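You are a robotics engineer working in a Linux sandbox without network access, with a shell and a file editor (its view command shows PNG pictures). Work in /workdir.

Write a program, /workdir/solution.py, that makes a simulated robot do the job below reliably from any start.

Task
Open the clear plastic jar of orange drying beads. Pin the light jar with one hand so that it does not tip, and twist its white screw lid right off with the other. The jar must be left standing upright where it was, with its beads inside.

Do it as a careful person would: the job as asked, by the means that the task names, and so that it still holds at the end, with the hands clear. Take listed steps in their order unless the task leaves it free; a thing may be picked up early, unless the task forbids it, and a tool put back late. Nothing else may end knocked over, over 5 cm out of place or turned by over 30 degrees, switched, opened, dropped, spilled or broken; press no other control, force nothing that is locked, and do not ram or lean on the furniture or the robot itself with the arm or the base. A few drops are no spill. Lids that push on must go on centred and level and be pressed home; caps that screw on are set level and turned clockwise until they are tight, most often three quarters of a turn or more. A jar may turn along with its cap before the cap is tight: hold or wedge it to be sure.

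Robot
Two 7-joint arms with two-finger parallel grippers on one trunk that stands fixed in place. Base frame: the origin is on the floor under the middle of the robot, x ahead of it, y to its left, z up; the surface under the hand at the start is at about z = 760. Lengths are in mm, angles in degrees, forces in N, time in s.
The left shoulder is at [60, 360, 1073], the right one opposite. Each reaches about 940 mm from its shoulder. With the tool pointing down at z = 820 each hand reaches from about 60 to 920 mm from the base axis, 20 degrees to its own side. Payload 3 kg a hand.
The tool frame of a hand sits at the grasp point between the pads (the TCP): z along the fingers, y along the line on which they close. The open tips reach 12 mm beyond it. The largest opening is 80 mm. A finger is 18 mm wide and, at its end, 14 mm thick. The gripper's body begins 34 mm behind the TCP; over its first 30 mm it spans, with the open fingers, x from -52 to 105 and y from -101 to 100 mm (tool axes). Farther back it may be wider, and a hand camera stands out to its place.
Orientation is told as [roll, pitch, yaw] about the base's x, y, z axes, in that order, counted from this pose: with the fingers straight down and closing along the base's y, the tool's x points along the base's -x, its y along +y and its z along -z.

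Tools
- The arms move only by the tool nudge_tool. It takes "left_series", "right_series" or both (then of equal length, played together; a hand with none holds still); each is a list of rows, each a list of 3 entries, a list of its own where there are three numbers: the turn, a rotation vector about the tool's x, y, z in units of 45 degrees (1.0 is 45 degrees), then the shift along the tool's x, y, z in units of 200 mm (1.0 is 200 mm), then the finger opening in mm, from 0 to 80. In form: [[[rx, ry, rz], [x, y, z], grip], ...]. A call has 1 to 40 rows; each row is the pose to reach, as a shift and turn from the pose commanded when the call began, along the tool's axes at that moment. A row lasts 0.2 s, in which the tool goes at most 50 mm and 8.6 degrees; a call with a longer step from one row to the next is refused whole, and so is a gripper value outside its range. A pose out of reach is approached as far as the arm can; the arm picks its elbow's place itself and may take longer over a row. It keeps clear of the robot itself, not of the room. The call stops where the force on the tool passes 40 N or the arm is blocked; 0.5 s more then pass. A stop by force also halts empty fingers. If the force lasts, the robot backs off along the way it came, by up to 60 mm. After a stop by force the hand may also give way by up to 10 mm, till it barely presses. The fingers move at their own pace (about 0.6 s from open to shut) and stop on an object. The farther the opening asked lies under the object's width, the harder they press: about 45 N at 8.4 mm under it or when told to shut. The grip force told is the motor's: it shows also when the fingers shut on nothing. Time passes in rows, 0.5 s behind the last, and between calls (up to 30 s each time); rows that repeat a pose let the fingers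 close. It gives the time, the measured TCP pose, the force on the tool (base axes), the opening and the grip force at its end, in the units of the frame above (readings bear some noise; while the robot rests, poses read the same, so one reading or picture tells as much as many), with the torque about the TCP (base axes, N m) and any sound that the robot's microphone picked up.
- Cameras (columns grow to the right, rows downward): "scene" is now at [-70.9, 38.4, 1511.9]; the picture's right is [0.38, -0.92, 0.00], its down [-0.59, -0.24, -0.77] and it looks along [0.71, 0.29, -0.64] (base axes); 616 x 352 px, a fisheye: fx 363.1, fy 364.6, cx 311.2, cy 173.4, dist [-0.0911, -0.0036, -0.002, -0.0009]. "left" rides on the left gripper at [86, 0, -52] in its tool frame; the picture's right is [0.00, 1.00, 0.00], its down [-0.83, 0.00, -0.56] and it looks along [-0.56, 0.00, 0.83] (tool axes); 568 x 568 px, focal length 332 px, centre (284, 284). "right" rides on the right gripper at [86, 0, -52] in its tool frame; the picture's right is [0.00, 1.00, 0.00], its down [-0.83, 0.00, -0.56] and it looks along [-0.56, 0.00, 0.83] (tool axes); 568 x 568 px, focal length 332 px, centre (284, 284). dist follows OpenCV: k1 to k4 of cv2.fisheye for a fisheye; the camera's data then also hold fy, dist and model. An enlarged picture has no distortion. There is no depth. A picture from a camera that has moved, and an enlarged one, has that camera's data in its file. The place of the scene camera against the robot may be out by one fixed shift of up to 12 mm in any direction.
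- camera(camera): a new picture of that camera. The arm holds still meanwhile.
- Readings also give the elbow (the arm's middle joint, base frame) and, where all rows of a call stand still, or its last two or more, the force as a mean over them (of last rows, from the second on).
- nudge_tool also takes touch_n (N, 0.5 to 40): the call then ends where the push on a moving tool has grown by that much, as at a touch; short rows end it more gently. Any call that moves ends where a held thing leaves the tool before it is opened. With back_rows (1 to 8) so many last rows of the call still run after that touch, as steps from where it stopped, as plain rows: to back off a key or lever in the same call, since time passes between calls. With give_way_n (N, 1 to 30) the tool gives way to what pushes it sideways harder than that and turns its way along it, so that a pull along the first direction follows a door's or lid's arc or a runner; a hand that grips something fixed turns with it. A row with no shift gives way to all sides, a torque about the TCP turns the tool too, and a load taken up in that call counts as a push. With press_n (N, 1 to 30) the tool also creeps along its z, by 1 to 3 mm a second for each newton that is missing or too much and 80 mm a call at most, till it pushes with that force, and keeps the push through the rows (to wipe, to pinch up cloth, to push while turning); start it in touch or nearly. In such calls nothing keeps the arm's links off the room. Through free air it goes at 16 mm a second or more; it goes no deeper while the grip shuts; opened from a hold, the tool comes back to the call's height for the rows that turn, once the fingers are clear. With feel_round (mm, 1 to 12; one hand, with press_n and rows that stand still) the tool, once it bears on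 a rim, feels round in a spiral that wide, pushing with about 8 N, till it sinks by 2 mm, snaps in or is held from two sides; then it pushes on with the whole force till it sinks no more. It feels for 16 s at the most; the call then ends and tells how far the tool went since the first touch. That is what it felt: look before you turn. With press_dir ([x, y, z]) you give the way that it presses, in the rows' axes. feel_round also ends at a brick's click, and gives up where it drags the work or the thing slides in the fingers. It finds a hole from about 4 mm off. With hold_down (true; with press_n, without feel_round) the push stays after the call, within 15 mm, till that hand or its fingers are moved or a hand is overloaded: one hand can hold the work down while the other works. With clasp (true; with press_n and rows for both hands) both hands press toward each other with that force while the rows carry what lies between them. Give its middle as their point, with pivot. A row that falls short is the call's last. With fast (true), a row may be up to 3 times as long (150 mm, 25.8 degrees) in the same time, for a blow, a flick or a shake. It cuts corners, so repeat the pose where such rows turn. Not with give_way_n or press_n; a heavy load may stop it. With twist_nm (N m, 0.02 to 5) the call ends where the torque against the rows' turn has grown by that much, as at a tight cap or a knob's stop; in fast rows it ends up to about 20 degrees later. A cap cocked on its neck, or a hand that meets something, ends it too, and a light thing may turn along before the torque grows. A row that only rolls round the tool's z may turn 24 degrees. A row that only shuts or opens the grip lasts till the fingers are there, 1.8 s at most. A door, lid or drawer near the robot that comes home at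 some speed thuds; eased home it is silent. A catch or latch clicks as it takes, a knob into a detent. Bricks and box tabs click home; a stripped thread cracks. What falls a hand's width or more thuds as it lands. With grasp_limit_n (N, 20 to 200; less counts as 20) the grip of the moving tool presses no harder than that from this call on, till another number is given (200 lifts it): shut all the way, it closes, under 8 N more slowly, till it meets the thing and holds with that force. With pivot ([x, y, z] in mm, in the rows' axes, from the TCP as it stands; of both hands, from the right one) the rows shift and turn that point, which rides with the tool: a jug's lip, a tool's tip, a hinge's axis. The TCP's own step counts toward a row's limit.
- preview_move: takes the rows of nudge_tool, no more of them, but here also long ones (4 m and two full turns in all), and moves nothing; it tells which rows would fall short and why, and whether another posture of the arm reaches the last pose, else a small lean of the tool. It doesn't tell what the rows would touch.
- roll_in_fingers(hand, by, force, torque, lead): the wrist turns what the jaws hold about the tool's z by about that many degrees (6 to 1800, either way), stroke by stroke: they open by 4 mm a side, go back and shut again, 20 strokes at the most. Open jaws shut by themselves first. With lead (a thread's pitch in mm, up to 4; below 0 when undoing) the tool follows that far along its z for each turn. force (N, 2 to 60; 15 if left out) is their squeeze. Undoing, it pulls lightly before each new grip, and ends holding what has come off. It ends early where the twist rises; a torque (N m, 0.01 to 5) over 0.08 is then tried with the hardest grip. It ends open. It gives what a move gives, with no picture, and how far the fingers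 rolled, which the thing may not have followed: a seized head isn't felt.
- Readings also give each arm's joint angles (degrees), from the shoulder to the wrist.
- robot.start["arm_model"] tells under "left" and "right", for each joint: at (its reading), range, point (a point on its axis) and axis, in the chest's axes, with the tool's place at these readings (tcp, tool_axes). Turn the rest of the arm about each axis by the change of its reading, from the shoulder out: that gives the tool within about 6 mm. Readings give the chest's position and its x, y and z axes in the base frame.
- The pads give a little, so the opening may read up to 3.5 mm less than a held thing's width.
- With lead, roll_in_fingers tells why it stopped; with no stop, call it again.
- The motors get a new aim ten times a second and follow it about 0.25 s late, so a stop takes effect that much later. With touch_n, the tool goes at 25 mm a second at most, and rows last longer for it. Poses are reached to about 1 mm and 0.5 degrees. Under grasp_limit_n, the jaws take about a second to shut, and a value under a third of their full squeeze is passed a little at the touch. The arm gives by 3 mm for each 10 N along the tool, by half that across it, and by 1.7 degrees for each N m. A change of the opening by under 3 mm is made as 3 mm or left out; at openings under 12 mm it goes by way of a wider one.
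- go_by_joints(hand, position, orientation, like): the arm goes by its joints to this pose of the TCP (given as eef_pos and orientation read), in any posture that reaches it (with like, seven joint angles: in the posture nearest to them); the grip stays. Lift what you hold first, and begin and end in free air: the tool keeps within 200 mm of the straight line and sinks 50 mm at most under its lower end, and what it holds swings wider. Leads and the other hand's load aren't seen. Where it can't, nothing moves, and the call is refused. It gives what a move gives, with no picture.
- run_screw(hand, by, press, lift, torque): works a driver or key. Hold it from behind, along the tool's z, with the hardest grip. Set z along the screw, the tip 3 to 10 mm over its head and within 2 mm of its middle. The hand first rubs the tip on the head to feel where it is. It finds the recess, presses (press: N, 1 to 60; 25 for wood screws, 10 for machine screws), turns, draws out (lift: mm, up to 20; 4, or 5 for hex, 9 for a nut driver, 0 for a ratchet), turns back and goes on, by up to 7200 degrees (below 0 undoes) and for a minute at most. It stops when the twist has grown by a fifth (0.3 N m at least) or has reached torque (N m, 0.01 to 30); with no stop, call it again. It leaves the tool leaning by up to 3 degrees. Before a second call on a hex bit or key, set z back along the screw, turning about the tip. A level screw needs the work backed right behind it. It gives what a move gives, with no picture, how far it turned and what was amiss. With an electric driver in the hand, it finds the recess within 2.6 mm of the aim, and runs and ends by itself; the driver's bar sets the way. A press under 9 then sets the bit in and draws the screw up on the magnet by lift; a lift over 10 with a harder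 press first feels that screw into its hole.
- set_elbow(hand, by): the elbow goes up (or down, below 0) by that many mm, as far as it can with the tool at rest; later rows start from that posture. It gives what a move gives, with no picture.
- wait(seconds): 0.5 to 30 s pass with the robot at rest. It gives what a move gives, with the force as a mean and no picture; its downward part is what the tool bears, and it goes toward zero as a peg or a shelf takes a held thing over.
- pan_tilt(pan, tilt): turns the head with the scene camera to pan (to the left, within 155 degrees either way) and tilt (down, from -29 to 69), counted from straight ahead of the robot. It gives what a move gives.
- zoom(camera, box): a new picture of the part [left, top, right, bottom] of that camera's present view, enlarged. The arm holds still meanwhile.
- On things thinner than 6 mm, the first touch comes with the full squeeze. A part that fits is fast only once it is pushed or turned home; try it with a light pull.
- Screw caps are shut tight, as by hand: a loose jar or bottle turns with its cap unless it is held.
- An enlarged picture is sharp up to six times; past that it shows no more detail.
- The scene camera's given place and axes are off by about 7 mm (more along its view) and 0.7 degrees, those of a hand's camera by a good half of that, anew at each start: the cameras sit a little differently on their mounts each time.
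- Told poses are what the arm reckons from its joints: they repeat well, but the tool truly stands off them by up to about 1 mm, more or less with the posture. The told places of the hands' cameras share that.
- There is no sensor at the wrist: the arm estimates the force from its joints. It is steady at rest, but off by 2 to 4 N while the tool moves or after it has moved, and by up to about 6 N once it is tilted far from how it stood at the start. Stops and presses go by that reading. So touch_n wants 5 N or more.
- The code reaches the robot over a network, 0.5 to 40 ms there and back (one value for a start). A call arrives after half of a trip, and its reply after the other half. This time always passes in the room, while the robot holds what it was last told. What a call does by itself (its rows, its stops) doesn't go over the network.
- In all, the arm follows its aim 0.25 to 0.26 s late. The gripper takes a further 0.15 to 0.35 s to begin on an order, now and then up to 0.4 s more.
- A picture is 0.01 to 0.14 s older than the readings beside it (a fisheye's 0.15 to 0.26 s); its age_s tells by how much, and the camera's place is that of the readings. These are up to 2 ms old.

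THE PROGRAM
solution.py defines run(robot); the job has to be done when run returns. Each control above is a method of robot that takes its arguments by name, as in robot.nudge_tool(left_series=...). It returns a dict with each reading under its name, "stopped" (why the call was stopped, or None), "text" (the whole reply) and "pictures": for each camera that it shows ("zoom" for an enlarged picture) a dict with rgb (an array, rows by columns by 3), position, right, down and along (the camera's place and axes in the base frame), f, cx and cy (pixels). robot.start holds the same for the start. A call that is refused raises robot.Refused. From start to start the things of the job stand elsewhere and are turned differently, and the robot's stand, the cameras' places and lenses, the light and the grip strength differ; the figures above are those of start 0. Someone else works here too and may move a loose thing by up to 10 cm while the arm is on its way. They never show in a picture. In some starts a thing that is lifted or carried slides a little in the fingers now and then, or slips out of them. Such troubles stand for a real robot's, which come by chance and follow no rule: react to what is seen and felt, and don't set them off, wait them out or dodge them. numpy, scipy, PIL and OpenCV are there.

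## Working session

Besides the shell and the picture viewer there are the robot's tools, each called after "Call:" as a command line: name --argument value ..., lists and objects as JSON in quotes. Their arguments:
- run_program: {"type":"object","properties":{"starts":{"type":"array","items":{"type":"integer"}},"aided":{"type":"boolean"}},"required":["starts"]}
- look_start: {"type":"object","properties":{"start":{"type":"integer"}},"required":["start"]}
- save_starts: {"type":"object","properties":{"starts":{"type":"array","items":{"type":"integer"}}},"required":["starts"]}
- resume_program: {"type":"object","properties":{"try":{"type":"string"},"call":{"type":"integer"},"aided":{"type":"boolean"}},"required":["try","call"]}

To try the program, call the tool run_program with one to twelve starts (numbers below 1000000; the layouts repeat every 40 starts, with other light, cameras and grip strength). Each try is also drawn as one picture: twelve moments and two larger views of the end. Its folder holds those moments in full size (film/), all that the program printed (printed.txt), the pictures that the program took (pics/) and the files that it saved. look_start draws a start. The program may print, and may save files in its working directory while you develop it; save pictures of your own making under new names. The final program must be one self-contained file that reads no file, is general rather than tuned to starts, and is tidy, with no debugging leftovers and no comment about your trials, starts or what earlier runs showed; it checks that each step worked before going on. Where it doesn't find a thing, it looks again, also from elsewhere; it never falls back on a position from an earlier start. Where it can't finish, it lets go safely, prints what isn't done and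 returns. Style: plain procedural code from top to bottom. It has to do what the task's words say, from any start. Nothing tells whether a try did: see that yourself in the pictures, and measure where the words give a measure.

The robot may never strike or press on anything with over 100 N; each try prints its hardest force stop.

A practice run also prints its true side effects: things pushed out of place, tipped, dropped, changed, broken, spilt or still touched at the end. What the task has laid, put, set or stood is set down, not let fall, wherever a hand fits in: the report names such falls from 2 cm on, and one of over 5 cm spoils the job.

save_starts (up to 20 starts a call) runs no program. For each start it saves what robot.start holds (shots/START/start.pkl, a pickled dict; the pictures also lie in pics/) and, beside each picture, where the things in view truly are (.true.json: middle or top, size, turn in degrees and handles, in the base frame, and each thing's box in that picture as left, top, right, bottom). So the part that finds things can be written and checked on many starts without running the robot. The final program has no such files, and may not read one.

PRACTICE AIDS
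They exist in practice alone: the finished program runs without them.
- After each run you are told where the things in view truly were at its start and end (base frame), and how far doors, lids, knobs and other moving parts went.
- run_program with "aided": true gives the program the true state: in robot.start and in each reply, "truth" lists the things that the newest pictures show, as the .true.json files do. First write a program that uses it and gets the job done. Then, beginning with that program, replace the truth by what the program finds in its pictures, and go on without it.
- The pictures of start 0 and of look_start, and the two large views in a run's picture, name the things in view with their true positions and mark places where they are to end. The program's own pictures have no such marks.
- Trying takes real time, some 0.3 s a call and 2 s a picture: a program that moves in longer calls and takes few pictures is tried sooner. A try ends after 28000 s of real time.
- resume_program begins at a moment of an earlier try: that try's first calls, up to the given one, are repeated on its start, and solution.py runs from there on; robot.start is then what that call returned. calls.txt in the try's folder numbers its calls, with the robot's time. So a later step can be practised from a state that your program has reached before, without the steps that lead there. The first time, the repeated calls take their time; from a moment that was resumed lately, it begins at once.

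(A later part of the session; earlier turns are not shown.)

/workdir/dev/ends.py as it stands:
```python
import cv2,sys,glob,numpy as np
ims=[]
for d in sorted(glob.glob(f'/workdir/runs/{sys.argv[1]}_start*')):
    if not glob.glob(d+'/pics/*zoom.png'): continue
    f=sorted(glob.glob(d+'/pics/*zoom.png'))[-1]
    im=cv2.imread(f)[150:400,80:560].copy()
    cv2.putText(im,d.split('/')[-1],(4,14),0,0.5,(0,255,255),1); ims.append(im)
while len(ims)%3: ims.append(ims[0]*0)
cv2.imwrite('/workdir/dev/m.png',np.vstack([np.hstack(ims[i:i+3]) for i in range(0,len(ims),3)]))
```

View /workdir/dev/m.png

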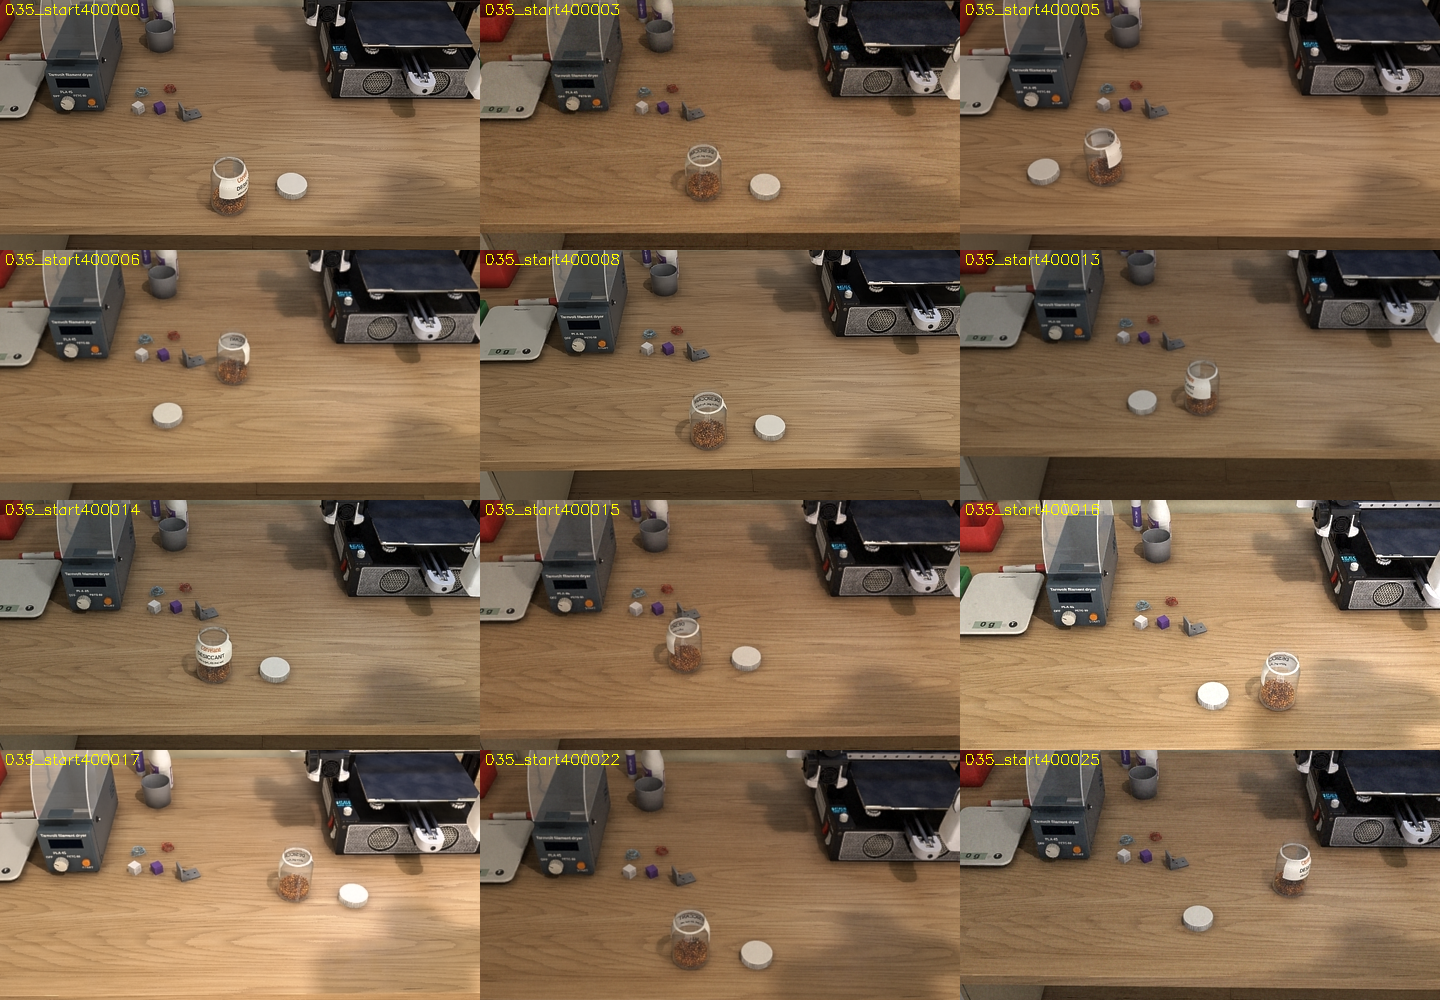

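Call:
run_program --starts '[777031,777034,777037,777038,777039,777001,777009,777010,777011,777012,777021,777036]'

```text
start 777031: the program ran to its end; ended at 108 s after 59 calls; force stops 0; side effects: none; picture: runs/036_start777031/film.png
truly, at the start (base frame, mm): desiccant jar middle [545.0, 85.0, 814.0], turned -45.0 degrees; lid middle [545.0, 85.0, 864.0], turned -45.0 degrees; left hot end fan middle [876.0, -200.0, 970.0], turned to 0.0 degrees (shut 0.0, open 360.0); left print head middle [921.0, -200.0, 980.0], slid to 0.0 (shut 0.0, open 290.0); printer start button middle [879.0, -250.0, 869.0], slid to -0.0 (shut 0.0, open 2.0); menu knob middle [879.0, -250.0, 865.0], turned to 0.0 degrees (shut 0.0, open 280.0); dryer dial middle [797.0, 359.0, 793.0], turned to 0.0 degrees (shut 0.0, open 120.0); dryer start key middle [802.0, 307.0, 793.0], slid to -0.0 (shut 0.0, open 2.0); light bar switch middle [892.0, -232.0, 803.0], turned to 13.0 degrees (shut -13.0, open 13.0); spool scale tare button middle [794.0, 480.0, 779.0], slid to -0.0 (shut 0.0, open 2.0); test cube middle [810.0, 208.0, 770.0], turned -39.0 degrees; printed bracket middle [795.0, 90.0, 778.0], turned -66.0 degrees; test cube middle [810.0, 160.0, 770.0], turned -56.0 degrees; white filament middle [914.0, -283.0, 1228.0]; printer power switch middle [932.0, -232.0, 803.0], turned to 13.0 degrees (shut -13.0, open 13.0); dryer lid middle [952.0, 340.0, 949.0], turned to -0.0 degrees (shut 0.0, open 128.0)
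truly, at the end (base frame, mm): desiccant jar middle [545.0, 84.0, 814.0], turned -46.0 degrees; dryer dial middle [797.0, 359.0, 793.0], turned to 0.0 degrees (shut 0.0, open 120.0); dryer start key middle [802.0, 307.0, 793.0], slid to -0.0 (shut 0.0, open 2.0); spool scale tare button middle [794.0, 480.0, 779.0], slid to -0.0 (shut 0.0, open 2.0)
truly, parts that move: left hot end fan turns from 0 (shut) to 360 (open) degrees: 0 at the start, 0 to 0 on the way, 0 at the end; left print head slides from 0 (shut) to 290 (open) mm: 0 at the start, 0 to 0 on the way, 0 at the end; printer start button slides from 0 (shut) to 2 (open) mm: -0 at the start, -0 to -0 on the way, -0 at the end; menu knob turns from 0 (shut) to 280 (open) degrees: 0 at the start, 0 to 0 on the way, 0 at the end; dryer dial turns from 0 (shut) to 120 (open) degrees: 0 at the start, 0 to 0 on the way, 0 at the end; dryer start key slides from 0 (shut) to 2 (open) mm: -0 at the start, -0 to -0 on the way, -0 at the end; light bar switch turns from -13 (shut) to 13 (open) degrees: 13 at the start, 13 to 13 on the way, 13 at the end; spool scale tare button slides from 0 (shut) to 2 (open) mm: -0 at the start, -0 to -0 on the way, -0 at the end
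Done: the open jar stands where it was, and its lid lies on the bench.

start 777034: the program ran to its end; ended at 127 s after 72 calls; force stops 0; side effects: none; picture: runs/036_start777034/film.png
truly, at the start (base frame, mm): desiccant jar middle [818.0, 152.0, 814.0], turned -90.0 degrees; lid middle [818.0, 152.0, 864.0], turned -90.0 degrees
truly, at the end (base frame, mm): desiccant jar middle [818.0, 152.0, 814.0], turned -95.0 degrees
truly, parts that move: dryer start key slides from 0 (shut) to 2 (open) mm: -0 at the start, -0 to -0 on the way, -0 at the end; dryer dial turns from 0 (shut) to 120 (open) degrees: 0 at the start, 0 to 0 on the way, 0 at the end; dryer lid turns from 0 (shut) to 128 (open) degrees: -0 at the start, -0 to -0 on the way, -0 at the end; spool scale tare button slides from 0 (shut) to 2 (open) mm: -0 at the start, -0 to -0 on the way, -0 at the end; left hot end fan turns from 0 (shut) to 360 (open) degrees: 0 at the start, 0 to 0 on the way, 0 at the end; white feed tension screw turns from -1440 (shut) to 1080 (open) degrees: 0 at the start, 0 to 0 on the way, 0 at the end; white feed release lever turns from 0 (shut) to 18 (open) degrees: -0 at the start, -0 to -0 on the way, -0 at the end; left print head slides from 0 (shut) to 290 (open) mm: 0 at the start, 0 to 0 on the way, 0 at the end
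Done: the open jar stands where it was, and its lid lies on the bench.

start 777037: the program ran to its end; ended at 110 s after 59 calls; force stops 0; side effects: none; picture: runs/036_start777037/film.png
truly, at the start (base frame, mm): desiccant jar middle [661.0, 35.0, 814.0], turned 137.0 degrees; lid middle [661.0, 35.0, 864.0], turned 137.0 degrees; dryer start key middle [802.0, 257.0, 793.0], slid to -0.0 (shut 0.0, open 2.0); dryer dial middle [797.0, 309.0, 793.0], turned to 0.0 degrees (shut 0.0, open 120.0); test cube middle [810.0, 158.0, 770.0], turned -39.0 degrees; test cube middle [810.0, 110.0, 770.0], turned -56.0 degrees; printed bracket middle [795.0, 40.0, 778.0], turned -66.0 degrees; printer start button middle [879.0, -300.0, 869.0], slid to -0.0 (shut 0.0, open 2.0); menu knob middle [879.0, -300.0, 865.0], turned to 0.0 degrees (shut 0.0, open 280.0); left print head middle [920.0, -250.0, 980.0], slid to 0.0 (shut 0.0, open 290.0); spool scale tare button middle [794.0, 430.0, 779.0], slid to -0.0 (shut 0.0, open 2.0)
truly, at the end (base frame, mm): desiccant jar middle [661.0, 34.0, 814.0], turned 138.0 degrees; spool scale tare button middle [794.0, 430.0, 779.0], slid to -0.0 (shut 0.0, open 2.0); dryer dial middle [797.0, 309.0, 793.0], turned to 0.0 degrees (shut 0.0, open 120.0); left hot end fan middle [876.0, -250.0, 970.0], turned to 0.0 degrees (shut 0.0, open 360.0)
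truly, parts that move: dryer start key slides from 0 (shut) to 2 (open) mm: -0 at the start, -0 to -0 on the way, -0 at the end; dryer dial turns from 0 (shut) to 120 (open) degrees: 0 at the start, 0 to 0 on the way, 0 at the end; printer start button slides from 0 (shut) to 2 (open) mm: -0 at the start, -0 to -0 on the way, -0 at the end; menu knob turns from 0 (shut) to 280 (open) degrees: 0 at the start, 0 to 0 on the way, 0 at the end; left print head slides from 0 (shut) to 290 (open) mm: 0 at the start, 0 to 0 on the way, 0 at the end; spool scale tare button slides from 0 (shut) to 2 (open) mm: -0 at the start, -0 to -0 on the way, -0 at the end; left hot end fan turns from 0 (shut) to 360 (open) degrees: 0 at the start, 0 to 0 on the way, 0 at the end; dryer lid turns from 0 (shut) to 128 (open) degrees: -0 at the start, -0 to -0 on the way, -0 at the end
Done: the open jar stands where it was, and its lid lies on the bench.

start 777038: the program ran to its end; ended at 106 s after 58 calls; force stops 0; side effects: none; picture: runs/036_start777038/film.png
truly, at the start (base frame, mm): desiccant jar middle [632.0, -94.0, 814.0], turned 158.0 degrees; lid middle [632.0, -94.0, 864.0], turned 157.0 degrees; printed bracket middle [845.0, 40.0, 778.0], turned -66.0 degrees; test cube middle [860.0, 110.0, 770.0], turned -56.0 degrees; test cube middle [860.0, 158.0, 770.0], turned -39.0 degrees; dryer start key middle [852.0, 257.0, 793.0], slid to -0.0 (shut 0.0, open 2.0); dryer dial middle [847.0, 309.0, 793.0], turned to 0.0 degrees (shut 0.0, open 120.0); failed print middle [925.0, 160.0, 767.0], turned -90.0 degrees; failed print middle [940.0, 95.0, 767.0], turned -90.0 degrees
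truly, at the end (base frame, mm): desiccant jar middle [632.0, -94.0, 814.0], turned 158.0 degrees
truly, parts that move: dryer start key slides from 0 (shut) to 2 (open) mm: -0 at the start, -0 to -0 on the way, -0 at the end; dryer dial turns from 0 (shut) to 120 (open) degrees: 0 at the start, 0 to 0 on the way, 0 at the end; left hot end fan turns from 0 (shut) to 360 (open) degrees: 0 at the start, 0 to 0 on the way, 0 at the end; printer start button slides from 0 (shut) to 2 (open) mm: -0 at the start, -0 to -0 on the way, -0 at the end; menu knob turns from 0 (shut) to 280 (open) degrees: 0 at the start, 0 to 0 on the way, 0 at the end; left print head slides from 0 (shut) to 290 (open) mm: 0 at the start, 0 to 0 on the way, 0 at the end; white feed tension screw turns from -1440 (shut) to 1080 (open) degrees: 0 at the start, 0 to 0 on the way, 0 at the end; white feed release lever turns from 0 (shut) to 18 (open) degrees: -0 at the start, -0 to -0 on the way, -0 at the end
Done: the open jar stands where it was, and its lid lies on the bench.

start 777039: the program ran to its end; ended at 106 s after 58 calls; force stops 0; side effects: none; picture: runs/036_start777039/film.png
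truly, at the start (base frame, mm): desiccant jar middle [578.0, -100.0, 814.0], turned -113.0 degrees; lid middle [578.0, -100.0, 864.0], turned -114.0 degrees; printed bracket middle [795.0, 40.0, 778.0], turned -66.0 degrees; test cube middle [810.0, 110.0, 770.0], turned -56.0 degrees; dryer start key middle [802.0, 257.0, 793.0], slid to -0.0 (shut 0.0, open 2.0); test cube middle [810.0, 158.0, 770.0], turned -39.0 degrees; dryer dial middle [797.0, 309.0, 793.0], turned to 0.0 degrees (shut 0.0, open 120.0)
truly, at the end (base frame, mm): desiccant jar middle [577.0, -100.0, 814.0], turned -113.0 degrees; spool scale tare button middle [794.0, 430.0, 779.0], slid to -0.0 (shut 0.0, open 2.0); dryer dial middle [797.0, 309.0, 793.0], turned to 0.0 degrees (shut 0.0, open 120.0); left hot end fan middle [876.0, -250.0, 970.0], turned to 0.0 degrees (shut 0.0, open 360.0)
truly, parts that move: dryer start key slides from 0 (shut) to 2 (open) mm: -0 at the start, -0 to -0 on the way, -0 at the end; dryer dial turns from 0 (shut) to 120 (open) degrees: 0 at the start, 0 to 0 on the way, 0 at the end; spool scale tare button slides from 0 (shut) to 2 (open) mm: -0 at the start, -0 to -0 on the way, -0 at the end; left hot end fan turns from 0 (shut) to 360 (open) degrees: 0 at the start, 0 to 0 on the way, 0 at the end; printer start button slides from 0 (shut) to 2 (open) mm: -0 at the start, -0 to -0 on the way, -0 at the end; menu knob turns from 0 (shut) to 280 (open) degrees: 0 at the start, 0 to 0 on the way, 0 at the end; left print head slides from 0 (shut) to 290 (open) mm: 0 at the start, 0 to 0 on the way, 0 at the end; white feed tension screw turns from -1440 (shut) to 1080 (open) degrees: 0 at the start, 0 to 0 on the way, 0 at the end
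Done: the open jar stands where it was, and its lid lies on the bench.

start 777001: the program ran to its end; ended at 130 s after 73 calls; force stops 0; side effects: none; picture: runs/036_start777001/film.png
truly, at the start (base frame, mm): desiccant jar middle [810.0, -58.0, 814.0], turned -40.0 degrees; lid middle [810.0, -58.0, 864.0], turned -40.0 degrees
truly, at the end (base frame, mm): desiccant jar middle [810.0, -61.0, 814.0], turned -41.0 degrees
truly, parts that move: left hot end fan turns from 0 (shut) to 360 (open) degrees: 0 at the start, 0 to 0 on the way, 0 at the end; left print head slides from 0 (shut) to 290 (open) mm: 0 at the start, 0 to 0 on the way, 0 at the end; white feed release lever turns from 0 (shut) to 18 (open) degrees: -0 at the start, -0 to -0 on the way, -0 at the end; white feed tension screw turns from -1440 (shut) to 1080 (open) degrees: 0 at the start, 0 to 0 on the way, 0 at the end; printer start button slides from 0 (shut) to 2 (open) mm: -0 at the start, -0 to -0 on the way, -0 at the end; menu knob turns from 0 (shut) to 280 (open) degrees: 0 at the start, 0 to 0 on the way, 0 at the end; front left levelling wheel turns from -1080 (shut) to 1080 (open) degrees: 0 at the start, 0 to 0 on the way, 0 at the end; light bar switch turns from -13 (shut) to 13 (open) degrees: 13 at the start, 13 to 13 on the way, 13 at the end
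Done: the open jar stands where it was, and its lid lies on the bench.

start 777009: the program ran to its end; ended at 129 s after 72 calls; force stops 0; side effects: none; picture: runs/036_start777009/film.png
truly, at the start (base frame, mm): desiccant jar middle [801.0, -71.0, 814.0], turned 85.0 degrees; dryer start key middle [902.0, 257.0, 793.0], slid to -0.0 (shut 0.0, open 2.0); dryer dial middle [897.0, 309.0, 793.0], turned to 0.0 degrees (shut 0.0, open 120.0); lid middle [801.0, -71.0, 864.0], turned 85.0 degrees; test cube middle [910.0, 158.0, 770.0], turned -39.0 degrees; test cube middle [910.0, 110.0, 770.0], turned -56.0 degrees; printed bracket middle [895.0, 40.0, 778.0], turned -66.0 degrees; spool scale tare button middle [894.0, 430.0, 779.0], slid to -0.0 (shut 0.0, open 2.0); dryer lid middle [1052.0, 290.0, 949.0], turned to -0.0 degrees (shut 0.0, open 128.0); failed print middle [975.0, 160.0, 767.0], turned -90.0 degrees; filament dryer middle [1041.0, 290.0, 821.0], turned -90.0 degrees
truly, at the end (base frame, mm): desiccant jar middle [799.0, -71.0, 814.0], turned 85.0 degrees
truly, parts that move: dryer start key slides from 0 (shut) to 2 (open) mm: -0 at the start, -0 to -0 on the way, -0 at the end; dryer dial turns from 0 (shut) to 120 (open) degrees: 0 at the start, 0 to 0 on the way, 0 at the end; spool scale tare button slides from 0 (shut) to 2 (open) mm: -0 at the start, -0 to -0 on the way, -0 at the end; dryer lid turns from 0 (shut) to 128 (open) degrees: -0 at the start, -0 to -0 on the way, -0 at the end; left hot end fan turns from 0 (shut) to 360 (open) degrees: 0 at the start, 0 to 0 on the way, 0 at the end; white feed tension screw turns from -1440 (shut) to 1080 (open) degrees: 0 at the start, 0 to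 0 on the way, 0 at the end; white feed release lever turns from 0 (shut) to 18 (open) degrees: -0 at the start, -0 to -0 on the way, -0 at the end; left print head slides from 0 (shut) to 290 (open) mm: 0 at the start, 0 to 0 on the way, 0 at the end
Done: the open jar stands where it was, and its lid lies on the bench.

start 777010: the program ran to its end; ended at 127 s after 72 calls; force stops 0; side effects: none; picture: runs/036_start777010/film.png
truly, at the start (base frame, mm): desiccant jar middle [787.0, 188.0, 814.0], turned -114.0 degrees; lid middle [787.0, 188.0, 864.0], turned -114.0 degrees
truly, at the end (base frame, mm): desiccant jar middle [788.0, 187.0, 814.0], turned -117.0 degrees
truly, parts that move: dryer start key slides from 0 (shut) to 2 (open) mm: -0 at the start, -0 to -0 on the way, -0 at the end; dryer dial turns from 0 (shut) to 120 (open) degrees: 0 at the start, 0 to 0 on the way, 0 at the end; dryer lid turns from 0 (shut) to 128 (open) degrees: -0 at the start, -0 to -0 on the way, -0 at the end; spool scale tare button slides from 0 (shut) to 2 (open) mm: -0 at the start, -0 to -0 on the way, -0 at the end; left hot end fan turns from 0 (shut) to 360 (open) degrees: 0 at the start, 0 to 0 on the way, 0 at the end; white feed tension screw turns from -1440 (shut) to 1080 (open) degrees: 0 at the start, 0 to 0 on the way, 0 at the end; white feed release lever turns from 0 (shut) to 18 (open) degrees: -0 at the start, -0 to -0 on the way, -0 at the end; left print head slides from 0 (shut) to 290 (open) mm: 0 at the start, 0 to 0 on the way, 0 at the end
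Done: the open jar stands where it was, and its lid lies on the bench.

start 777011: the program ran to its end; ended at 129 s after 73 calls; force stops 0; side effects: none; picture: runs/036_start777011/film.png
truly, at the start (base frame, mm): desiccant jar middle [749.0, 252.0, 814.0], turned 166.0 degrees; lid middle [749.0, 252.0, 864.0], turned 166.0 degrees; printed bracket middle [845.0, 90.0, 778.0], turned -66.0 degrees; test cube middle [860.0, 160.0, 770.0], turned -56.0 degrees; test cube middle [860.0, 208.0, 770.0], turned -39.0 degrees; left print head middle [971.0, -200.0, 980.0], slid to 0.0 (shut 0.0, open 290.0); failed print middle [940.0, 145.0, 767.0], turned -90.0 degrees; dryer start key middle [852.0, 307.0, 793.0], slid to -0.0 (shut 0.0, open 2.0)
truly, at the end (base frame, mm): desiccant jar middle [749.0, 252.0, 814.0], turned 166.0 degrees
truly, parts that move: left print head slides from 0 (shut) to 290 (open) mm: 0 at the start, 0 to 0 on the way, 0 at the end; dryer start key slides from 0 (shut) to 2 (open) mm: -0 at the start, -0 to -0 on the way, -0 at the end; dryer dial turns from 0 (shut) to 120 (open) degrees: 0 at the start, 0 to 0 on the way, 0 at the end; spool scale tare button slides from 0 (shut) to 2 (open) mm: -0 at the start, -0 to -0 on the way, -0 at the end; dryer lid turns from 0 (shut) to 128 (open) degrees: -0 at the start, -0 to -0 on the way, -0 at the end; left hot end fan turns from 0 (shut) to 360 (open) degrees: 0 at the start, 0 to 0 on the way, 0 at the end; white feed tension screw turns from -1440 (shut) to 1080 (open) degrees: 0 at the start, 0 to 0 on the way, 0 at the end; white feed release lever turns from 0 (shut) to 18 (open) degrees: -0 at the start, -0 to -0 on the way, -0 at the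 end
Done: the open jar stands where it was, and its lid lies on the bench.

start 777012: the program ran to its end; ended at 128 s after 72 calls; force stops 0; side effects: none; picture: runs/036_start777012/film.png
truly, at the start (base frame, mm): desiccant jar middle [780.0, -52.0, 814.0], turned -117.0 degrees; lid middle [780.0, -52.0, 864.0], turned -117.0 degrees; printer start button middle [929.0, -250.0, 869.0], slid to -0.0 (shut 0.0, open 2.0); menu knob middle [929.0, -250.0, 865.0], turned to 0.0 degrees (shut 0.0, open 280.0); printed bracket middle [845.0, 90.0, 778.0], turned -66.0 degrees; front left levelling wheel middle [940.0, -313.0, 875.0], turned to 0.0 degrees (shut -1080.0, open 1080.0); test cube middle [860.0, 160.0, 770.0], turned -56.0 degrees; test cube middle [860.0, 208.0, 770.0], turned -39.0 degrees; dryer start key middle [852.0, 307.0, 793.0], slid to -0.0 (shut 0.0, open 2.0); left print head middle [970.0, -200.0, 980.0], slid to 0.0 (shut 0.0, open 290.0)
truly, at the end (base frame, mm): desiccant jar middle [780.0, -52.0, 814.0], turned -117.0 degrees
truly, parts that move: printer start button slides from 0 (shut) to 2 (open) mm: -0 at the start, -0 to -0 on the way, -0 at the end; menu knob turns from 0 (shut) to 280 (open) degrees: 0 at the start, 0 to 0 on the way, 0 at the end; front left levelling wheel turns from -1080 (shut) to 1080 (open) degrees: 0 at the start, 0 to 0 on the way, 0 at the end; dryer start key slides from 0 (shut) to 2 (open) mm: -0 at the start, -0 to -0 on the way, -0 at the end; left print head slides from 0 (shut) to 290 (open) mm: 0 at the start, 0 to 0 on the way, 0 at the end; left hot end fan turns from 0 (shut) to 360 (open) degrees: 0 at the start, 0 to 0 on the way, 0 at the end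; white feed tension screw turns from -1440 (shut) to 1080 (open) degrees: 0 at the start, 0 to 0 on the way, 0 at the end; white feed release lever turns from 0 (shut) to 18 (open) degrees: -0 at the start, -0 to -0 on the way, -0 at the end
Done: the open jar stands where it was, and its lid lies on the bench.

start 777021: the program ran to its end; ended at 130 s after 72 calls; force stops 0; side effects: none; picture: runs/036_start777021/film.png
truly, at the start (base frame, mm): desiccant jar middle [697.0, 185.0, 814.0], turned 29.0 degrees; lid middle [697.0, 185.0, 864.0], turned 29.0 degrees; left hot end fan middle [876.0, -250.0, 970.0], turned to 0.0 degrees (shut 0.0, open 360.0); dryer dial middle [797.0, 309.0, 793.0], turned to 0.0 degrees (shut 0.0, open 120.0); spool scale tare button middle [794.0, 430.0, 779.0], slid to -0.0 (shut 0.0, open 2.0); dryer start key middle [802.0, 257.0, 793.0], slid to -0.0 (shut 0.0, open 2.0); left print head middle [921.0, -250.0, 980.0], slid to 0.0 (shut 0.0, open 290.0)
truly, at the end (base frame, mm): desiccant jar middle [698.0, 183.0, 814.0], turned 25.0 degrees; spool scale tare button middle [794.0, 430.0, 779.0], slid to -0.0 (shut 0.0, open 2.0); dryer dial middle [797.0, 309.0, 793.0], turned to 0.0 degrees (shut 0.0, open 120.0); left hot end fan middle [876.0, -250.0, 970.0], turned to 0.0 degrees (shut 0.0, open 360.0)
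truly, parts that move: left hot end fan turns from 0 (shut) to 360 (open) degrees: 0 at the start, 0 to 0 on the way, 0 at the end; dryer dial turns from 0 (shut) to 120 (open) degrees: 0 at the start, 0 to 0 on the way, 0 at the end; spool scale tare button slides from 0 (shut) to 2 (open) mm: -0 at the start, -0 to -0 on the way, -0 at the end; dryer start key slides from 0 (shut) to 2 (open) mm: -0 at the start, -0 to -0 on the way, -0 at the end; left print head slides from 0 (shut) to 290 (open) mm: 0 at the start, 0 to 0 on the way, 0 at the end; dryer lid turns from 0 (shut) to 128 (open) degrees: -0 at the start, -0 to -0 on the way, -0 at the end; white feed tension screw turns from -1440 (shut) to 1080 (open) degrees: 0 at the start, 0 to 0 on the way, 0 at the end; white feed release lever turns from 0 (shut) to 18 (open) degrees: -0 at the start, -0 to -0 on the way, -0 at the end
Done: the open jar stands where it was, and its lid lies on the bench.

start 777036: the program ran to its end; ended at 129 s after 72 calls; force stops 0; side effects: none; picture: runs/036_start777036/film.png
truly, at the start (base frame, mm): desiccant jar middle [768.0, -182.0, 814.0], turned -166.0 degrees; printed bracket middle [845.0, 40.0, 778.0], turned -66.0 degrees; dryer start key middle [852.0, 257.0, 793.0], slid to -0.0 (shut 0.0, open 2.0); test cube middle [860.0, 158.0, 770.0], turned -39.0 degrees; test cube middle [860.0, 110.0, 770.0], turned -56.0 degrees; dryer dial middle [847.0, 309.0, 793.0], turned to 0.0 degrees (shut 0.0, open 120.0); lid middle [768.0, -182.0, 864.0], turned -166.0 degrees
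truly, at the end (base frame, mm): desiccant jar middle [768.0, -181.0, 814.0], turned -171.0 degrees
truly, parts that move: dryer start key slides from 0 (shut) to 2 (open) mm: -0 at the start, -0 to -0 on the way, -0 at the end; dryer dial turns from 0 (shut) to 120 (open) degrees: 0 at the start, 0 to 0 on the way, 0 at the end; left hot end fan turns from 0 (shut) to 360 (open) degrees: 0 at the start, 0 to 0 on the way, 0 at the end; printer start button slides from 0 (shut) to 2 (open) mm: -0 at the start, -0 to -0 on the way, -0 at the end; menu knob turns from 0 (shut) to 280 (open) degrees: 0 at the start, 0 to 0 on the way, 0 at the end; left print head slides from 0 (shut) to 290 (open) mm: 0 at the start, 0 to 0 on the way, 0 at the end; white feed release lever turns from 0 (shut) to 18 (open) degrees: -0 at the start, -0 to -0 on the way, -0 at the end; white feed tension screw turns from -1440 (shut) to 1080 (open) degrees: 0 at the start, 0 to 0 on the way, 0 at the end
Done: the open jar stands where it was, and its lid lies on the bench.
```

```bash
cd /workdir && md5sum solution.py dev/v4.py && python3 dev/ends.py 036 && ls runs | tail -14
```

```text
66962b75fe575ceef54e6f656216fb03  solution.py
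66962b75fe575ceef54e6f656216fb03  dev/v4.py
035_start400022
035_start400025
036_start777001
036_start777009
036_start777010
036_start777011
036_start777012
036_start777021
036_start777031
036_start777034
036_start777036
036_start777037
036_start777038
036_start777039
```

View /workdir/dev/m.png

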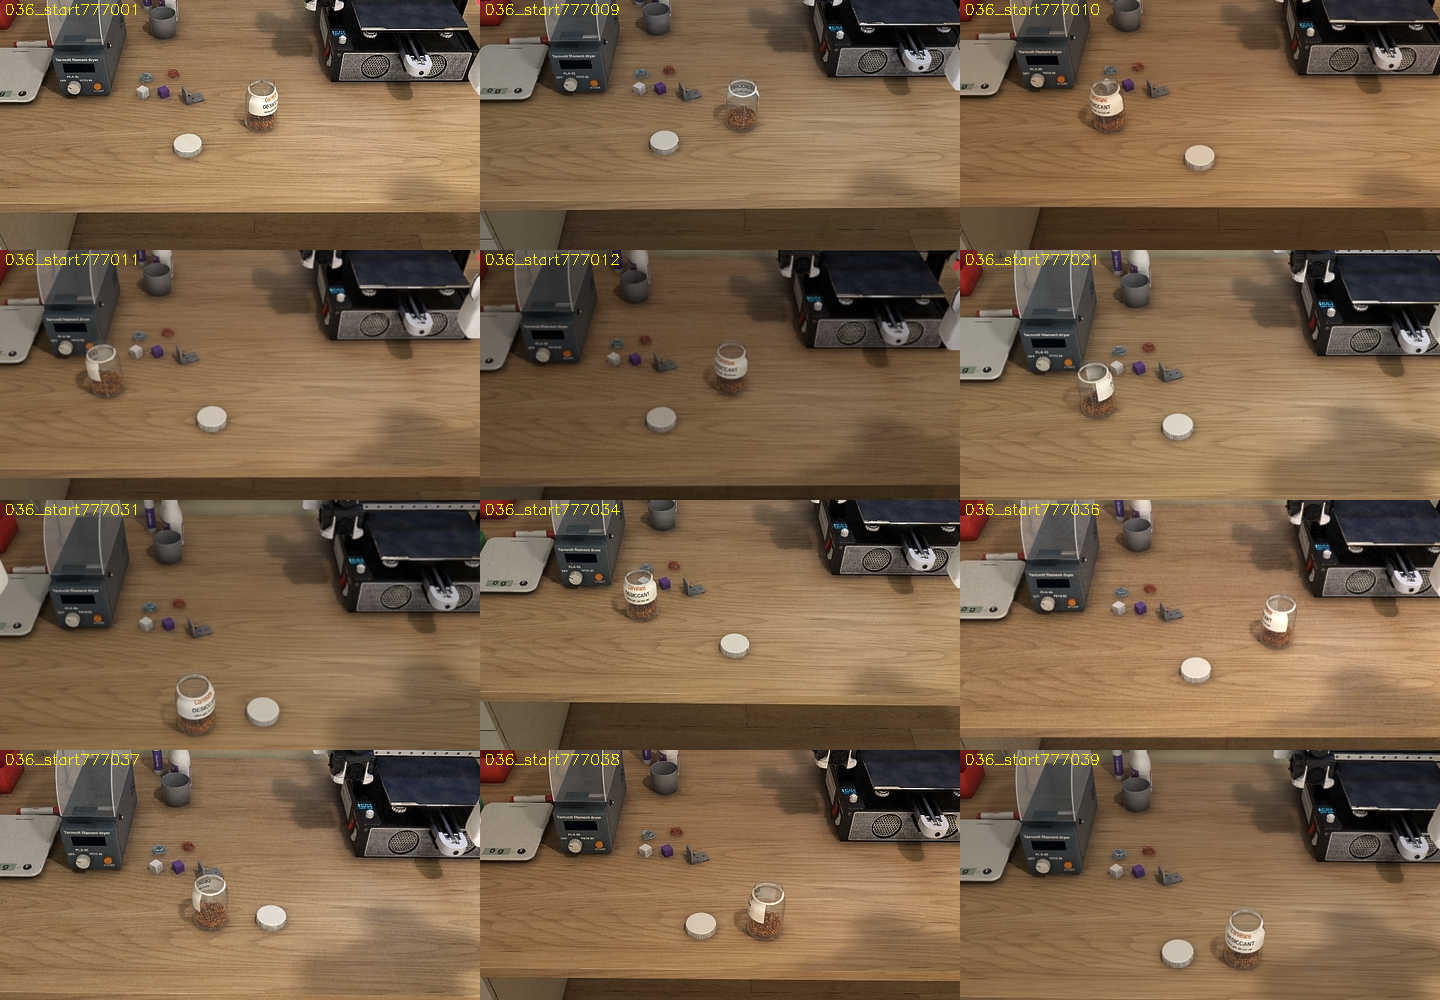

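```bash
cd /workdir && for d in runs/036_*; do echo "== $d"; cat $d/printed.txt; done
```

```text
== runs/036_start777001
Done: the open jar stands where it was, and its lid lies on the bench.
== runs/036_start777009
Done: the open jar stands where it was, and its lid lies on the bench.
== runs/036_start777010
Done: the open jar stands where it was, and its lid lies on the bench.
== runs/036_start777011
Done: the open jar stands where it was, and its lid lies on the bench.
== runs/036_start777012
Done: the open jar stands where it was, and its lid lies on the bench.
== runs/036_start777021
Done: the open jar stands where it was, and its lid lies on the bench.
== runs/036_start777031
Done: the open jar stands where it was, and its lid lies on the bench.
== runs/036_start777034
Done: the open jar stands where it was, and its lid lies on the bench.
== runs/036_start777036
Done: the open jar stands where it was, and its lid lies on the bench.
== runs/036_start777037
Done: the open jar stands where it was, and its lid lies on the bench.
== runs/036_start777038
Done: the open jar stands where it was, and its lid lies on the bench.
== runs/036_start777039
Done: the open jar stands where it was, and its lid lies on the bench.
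```

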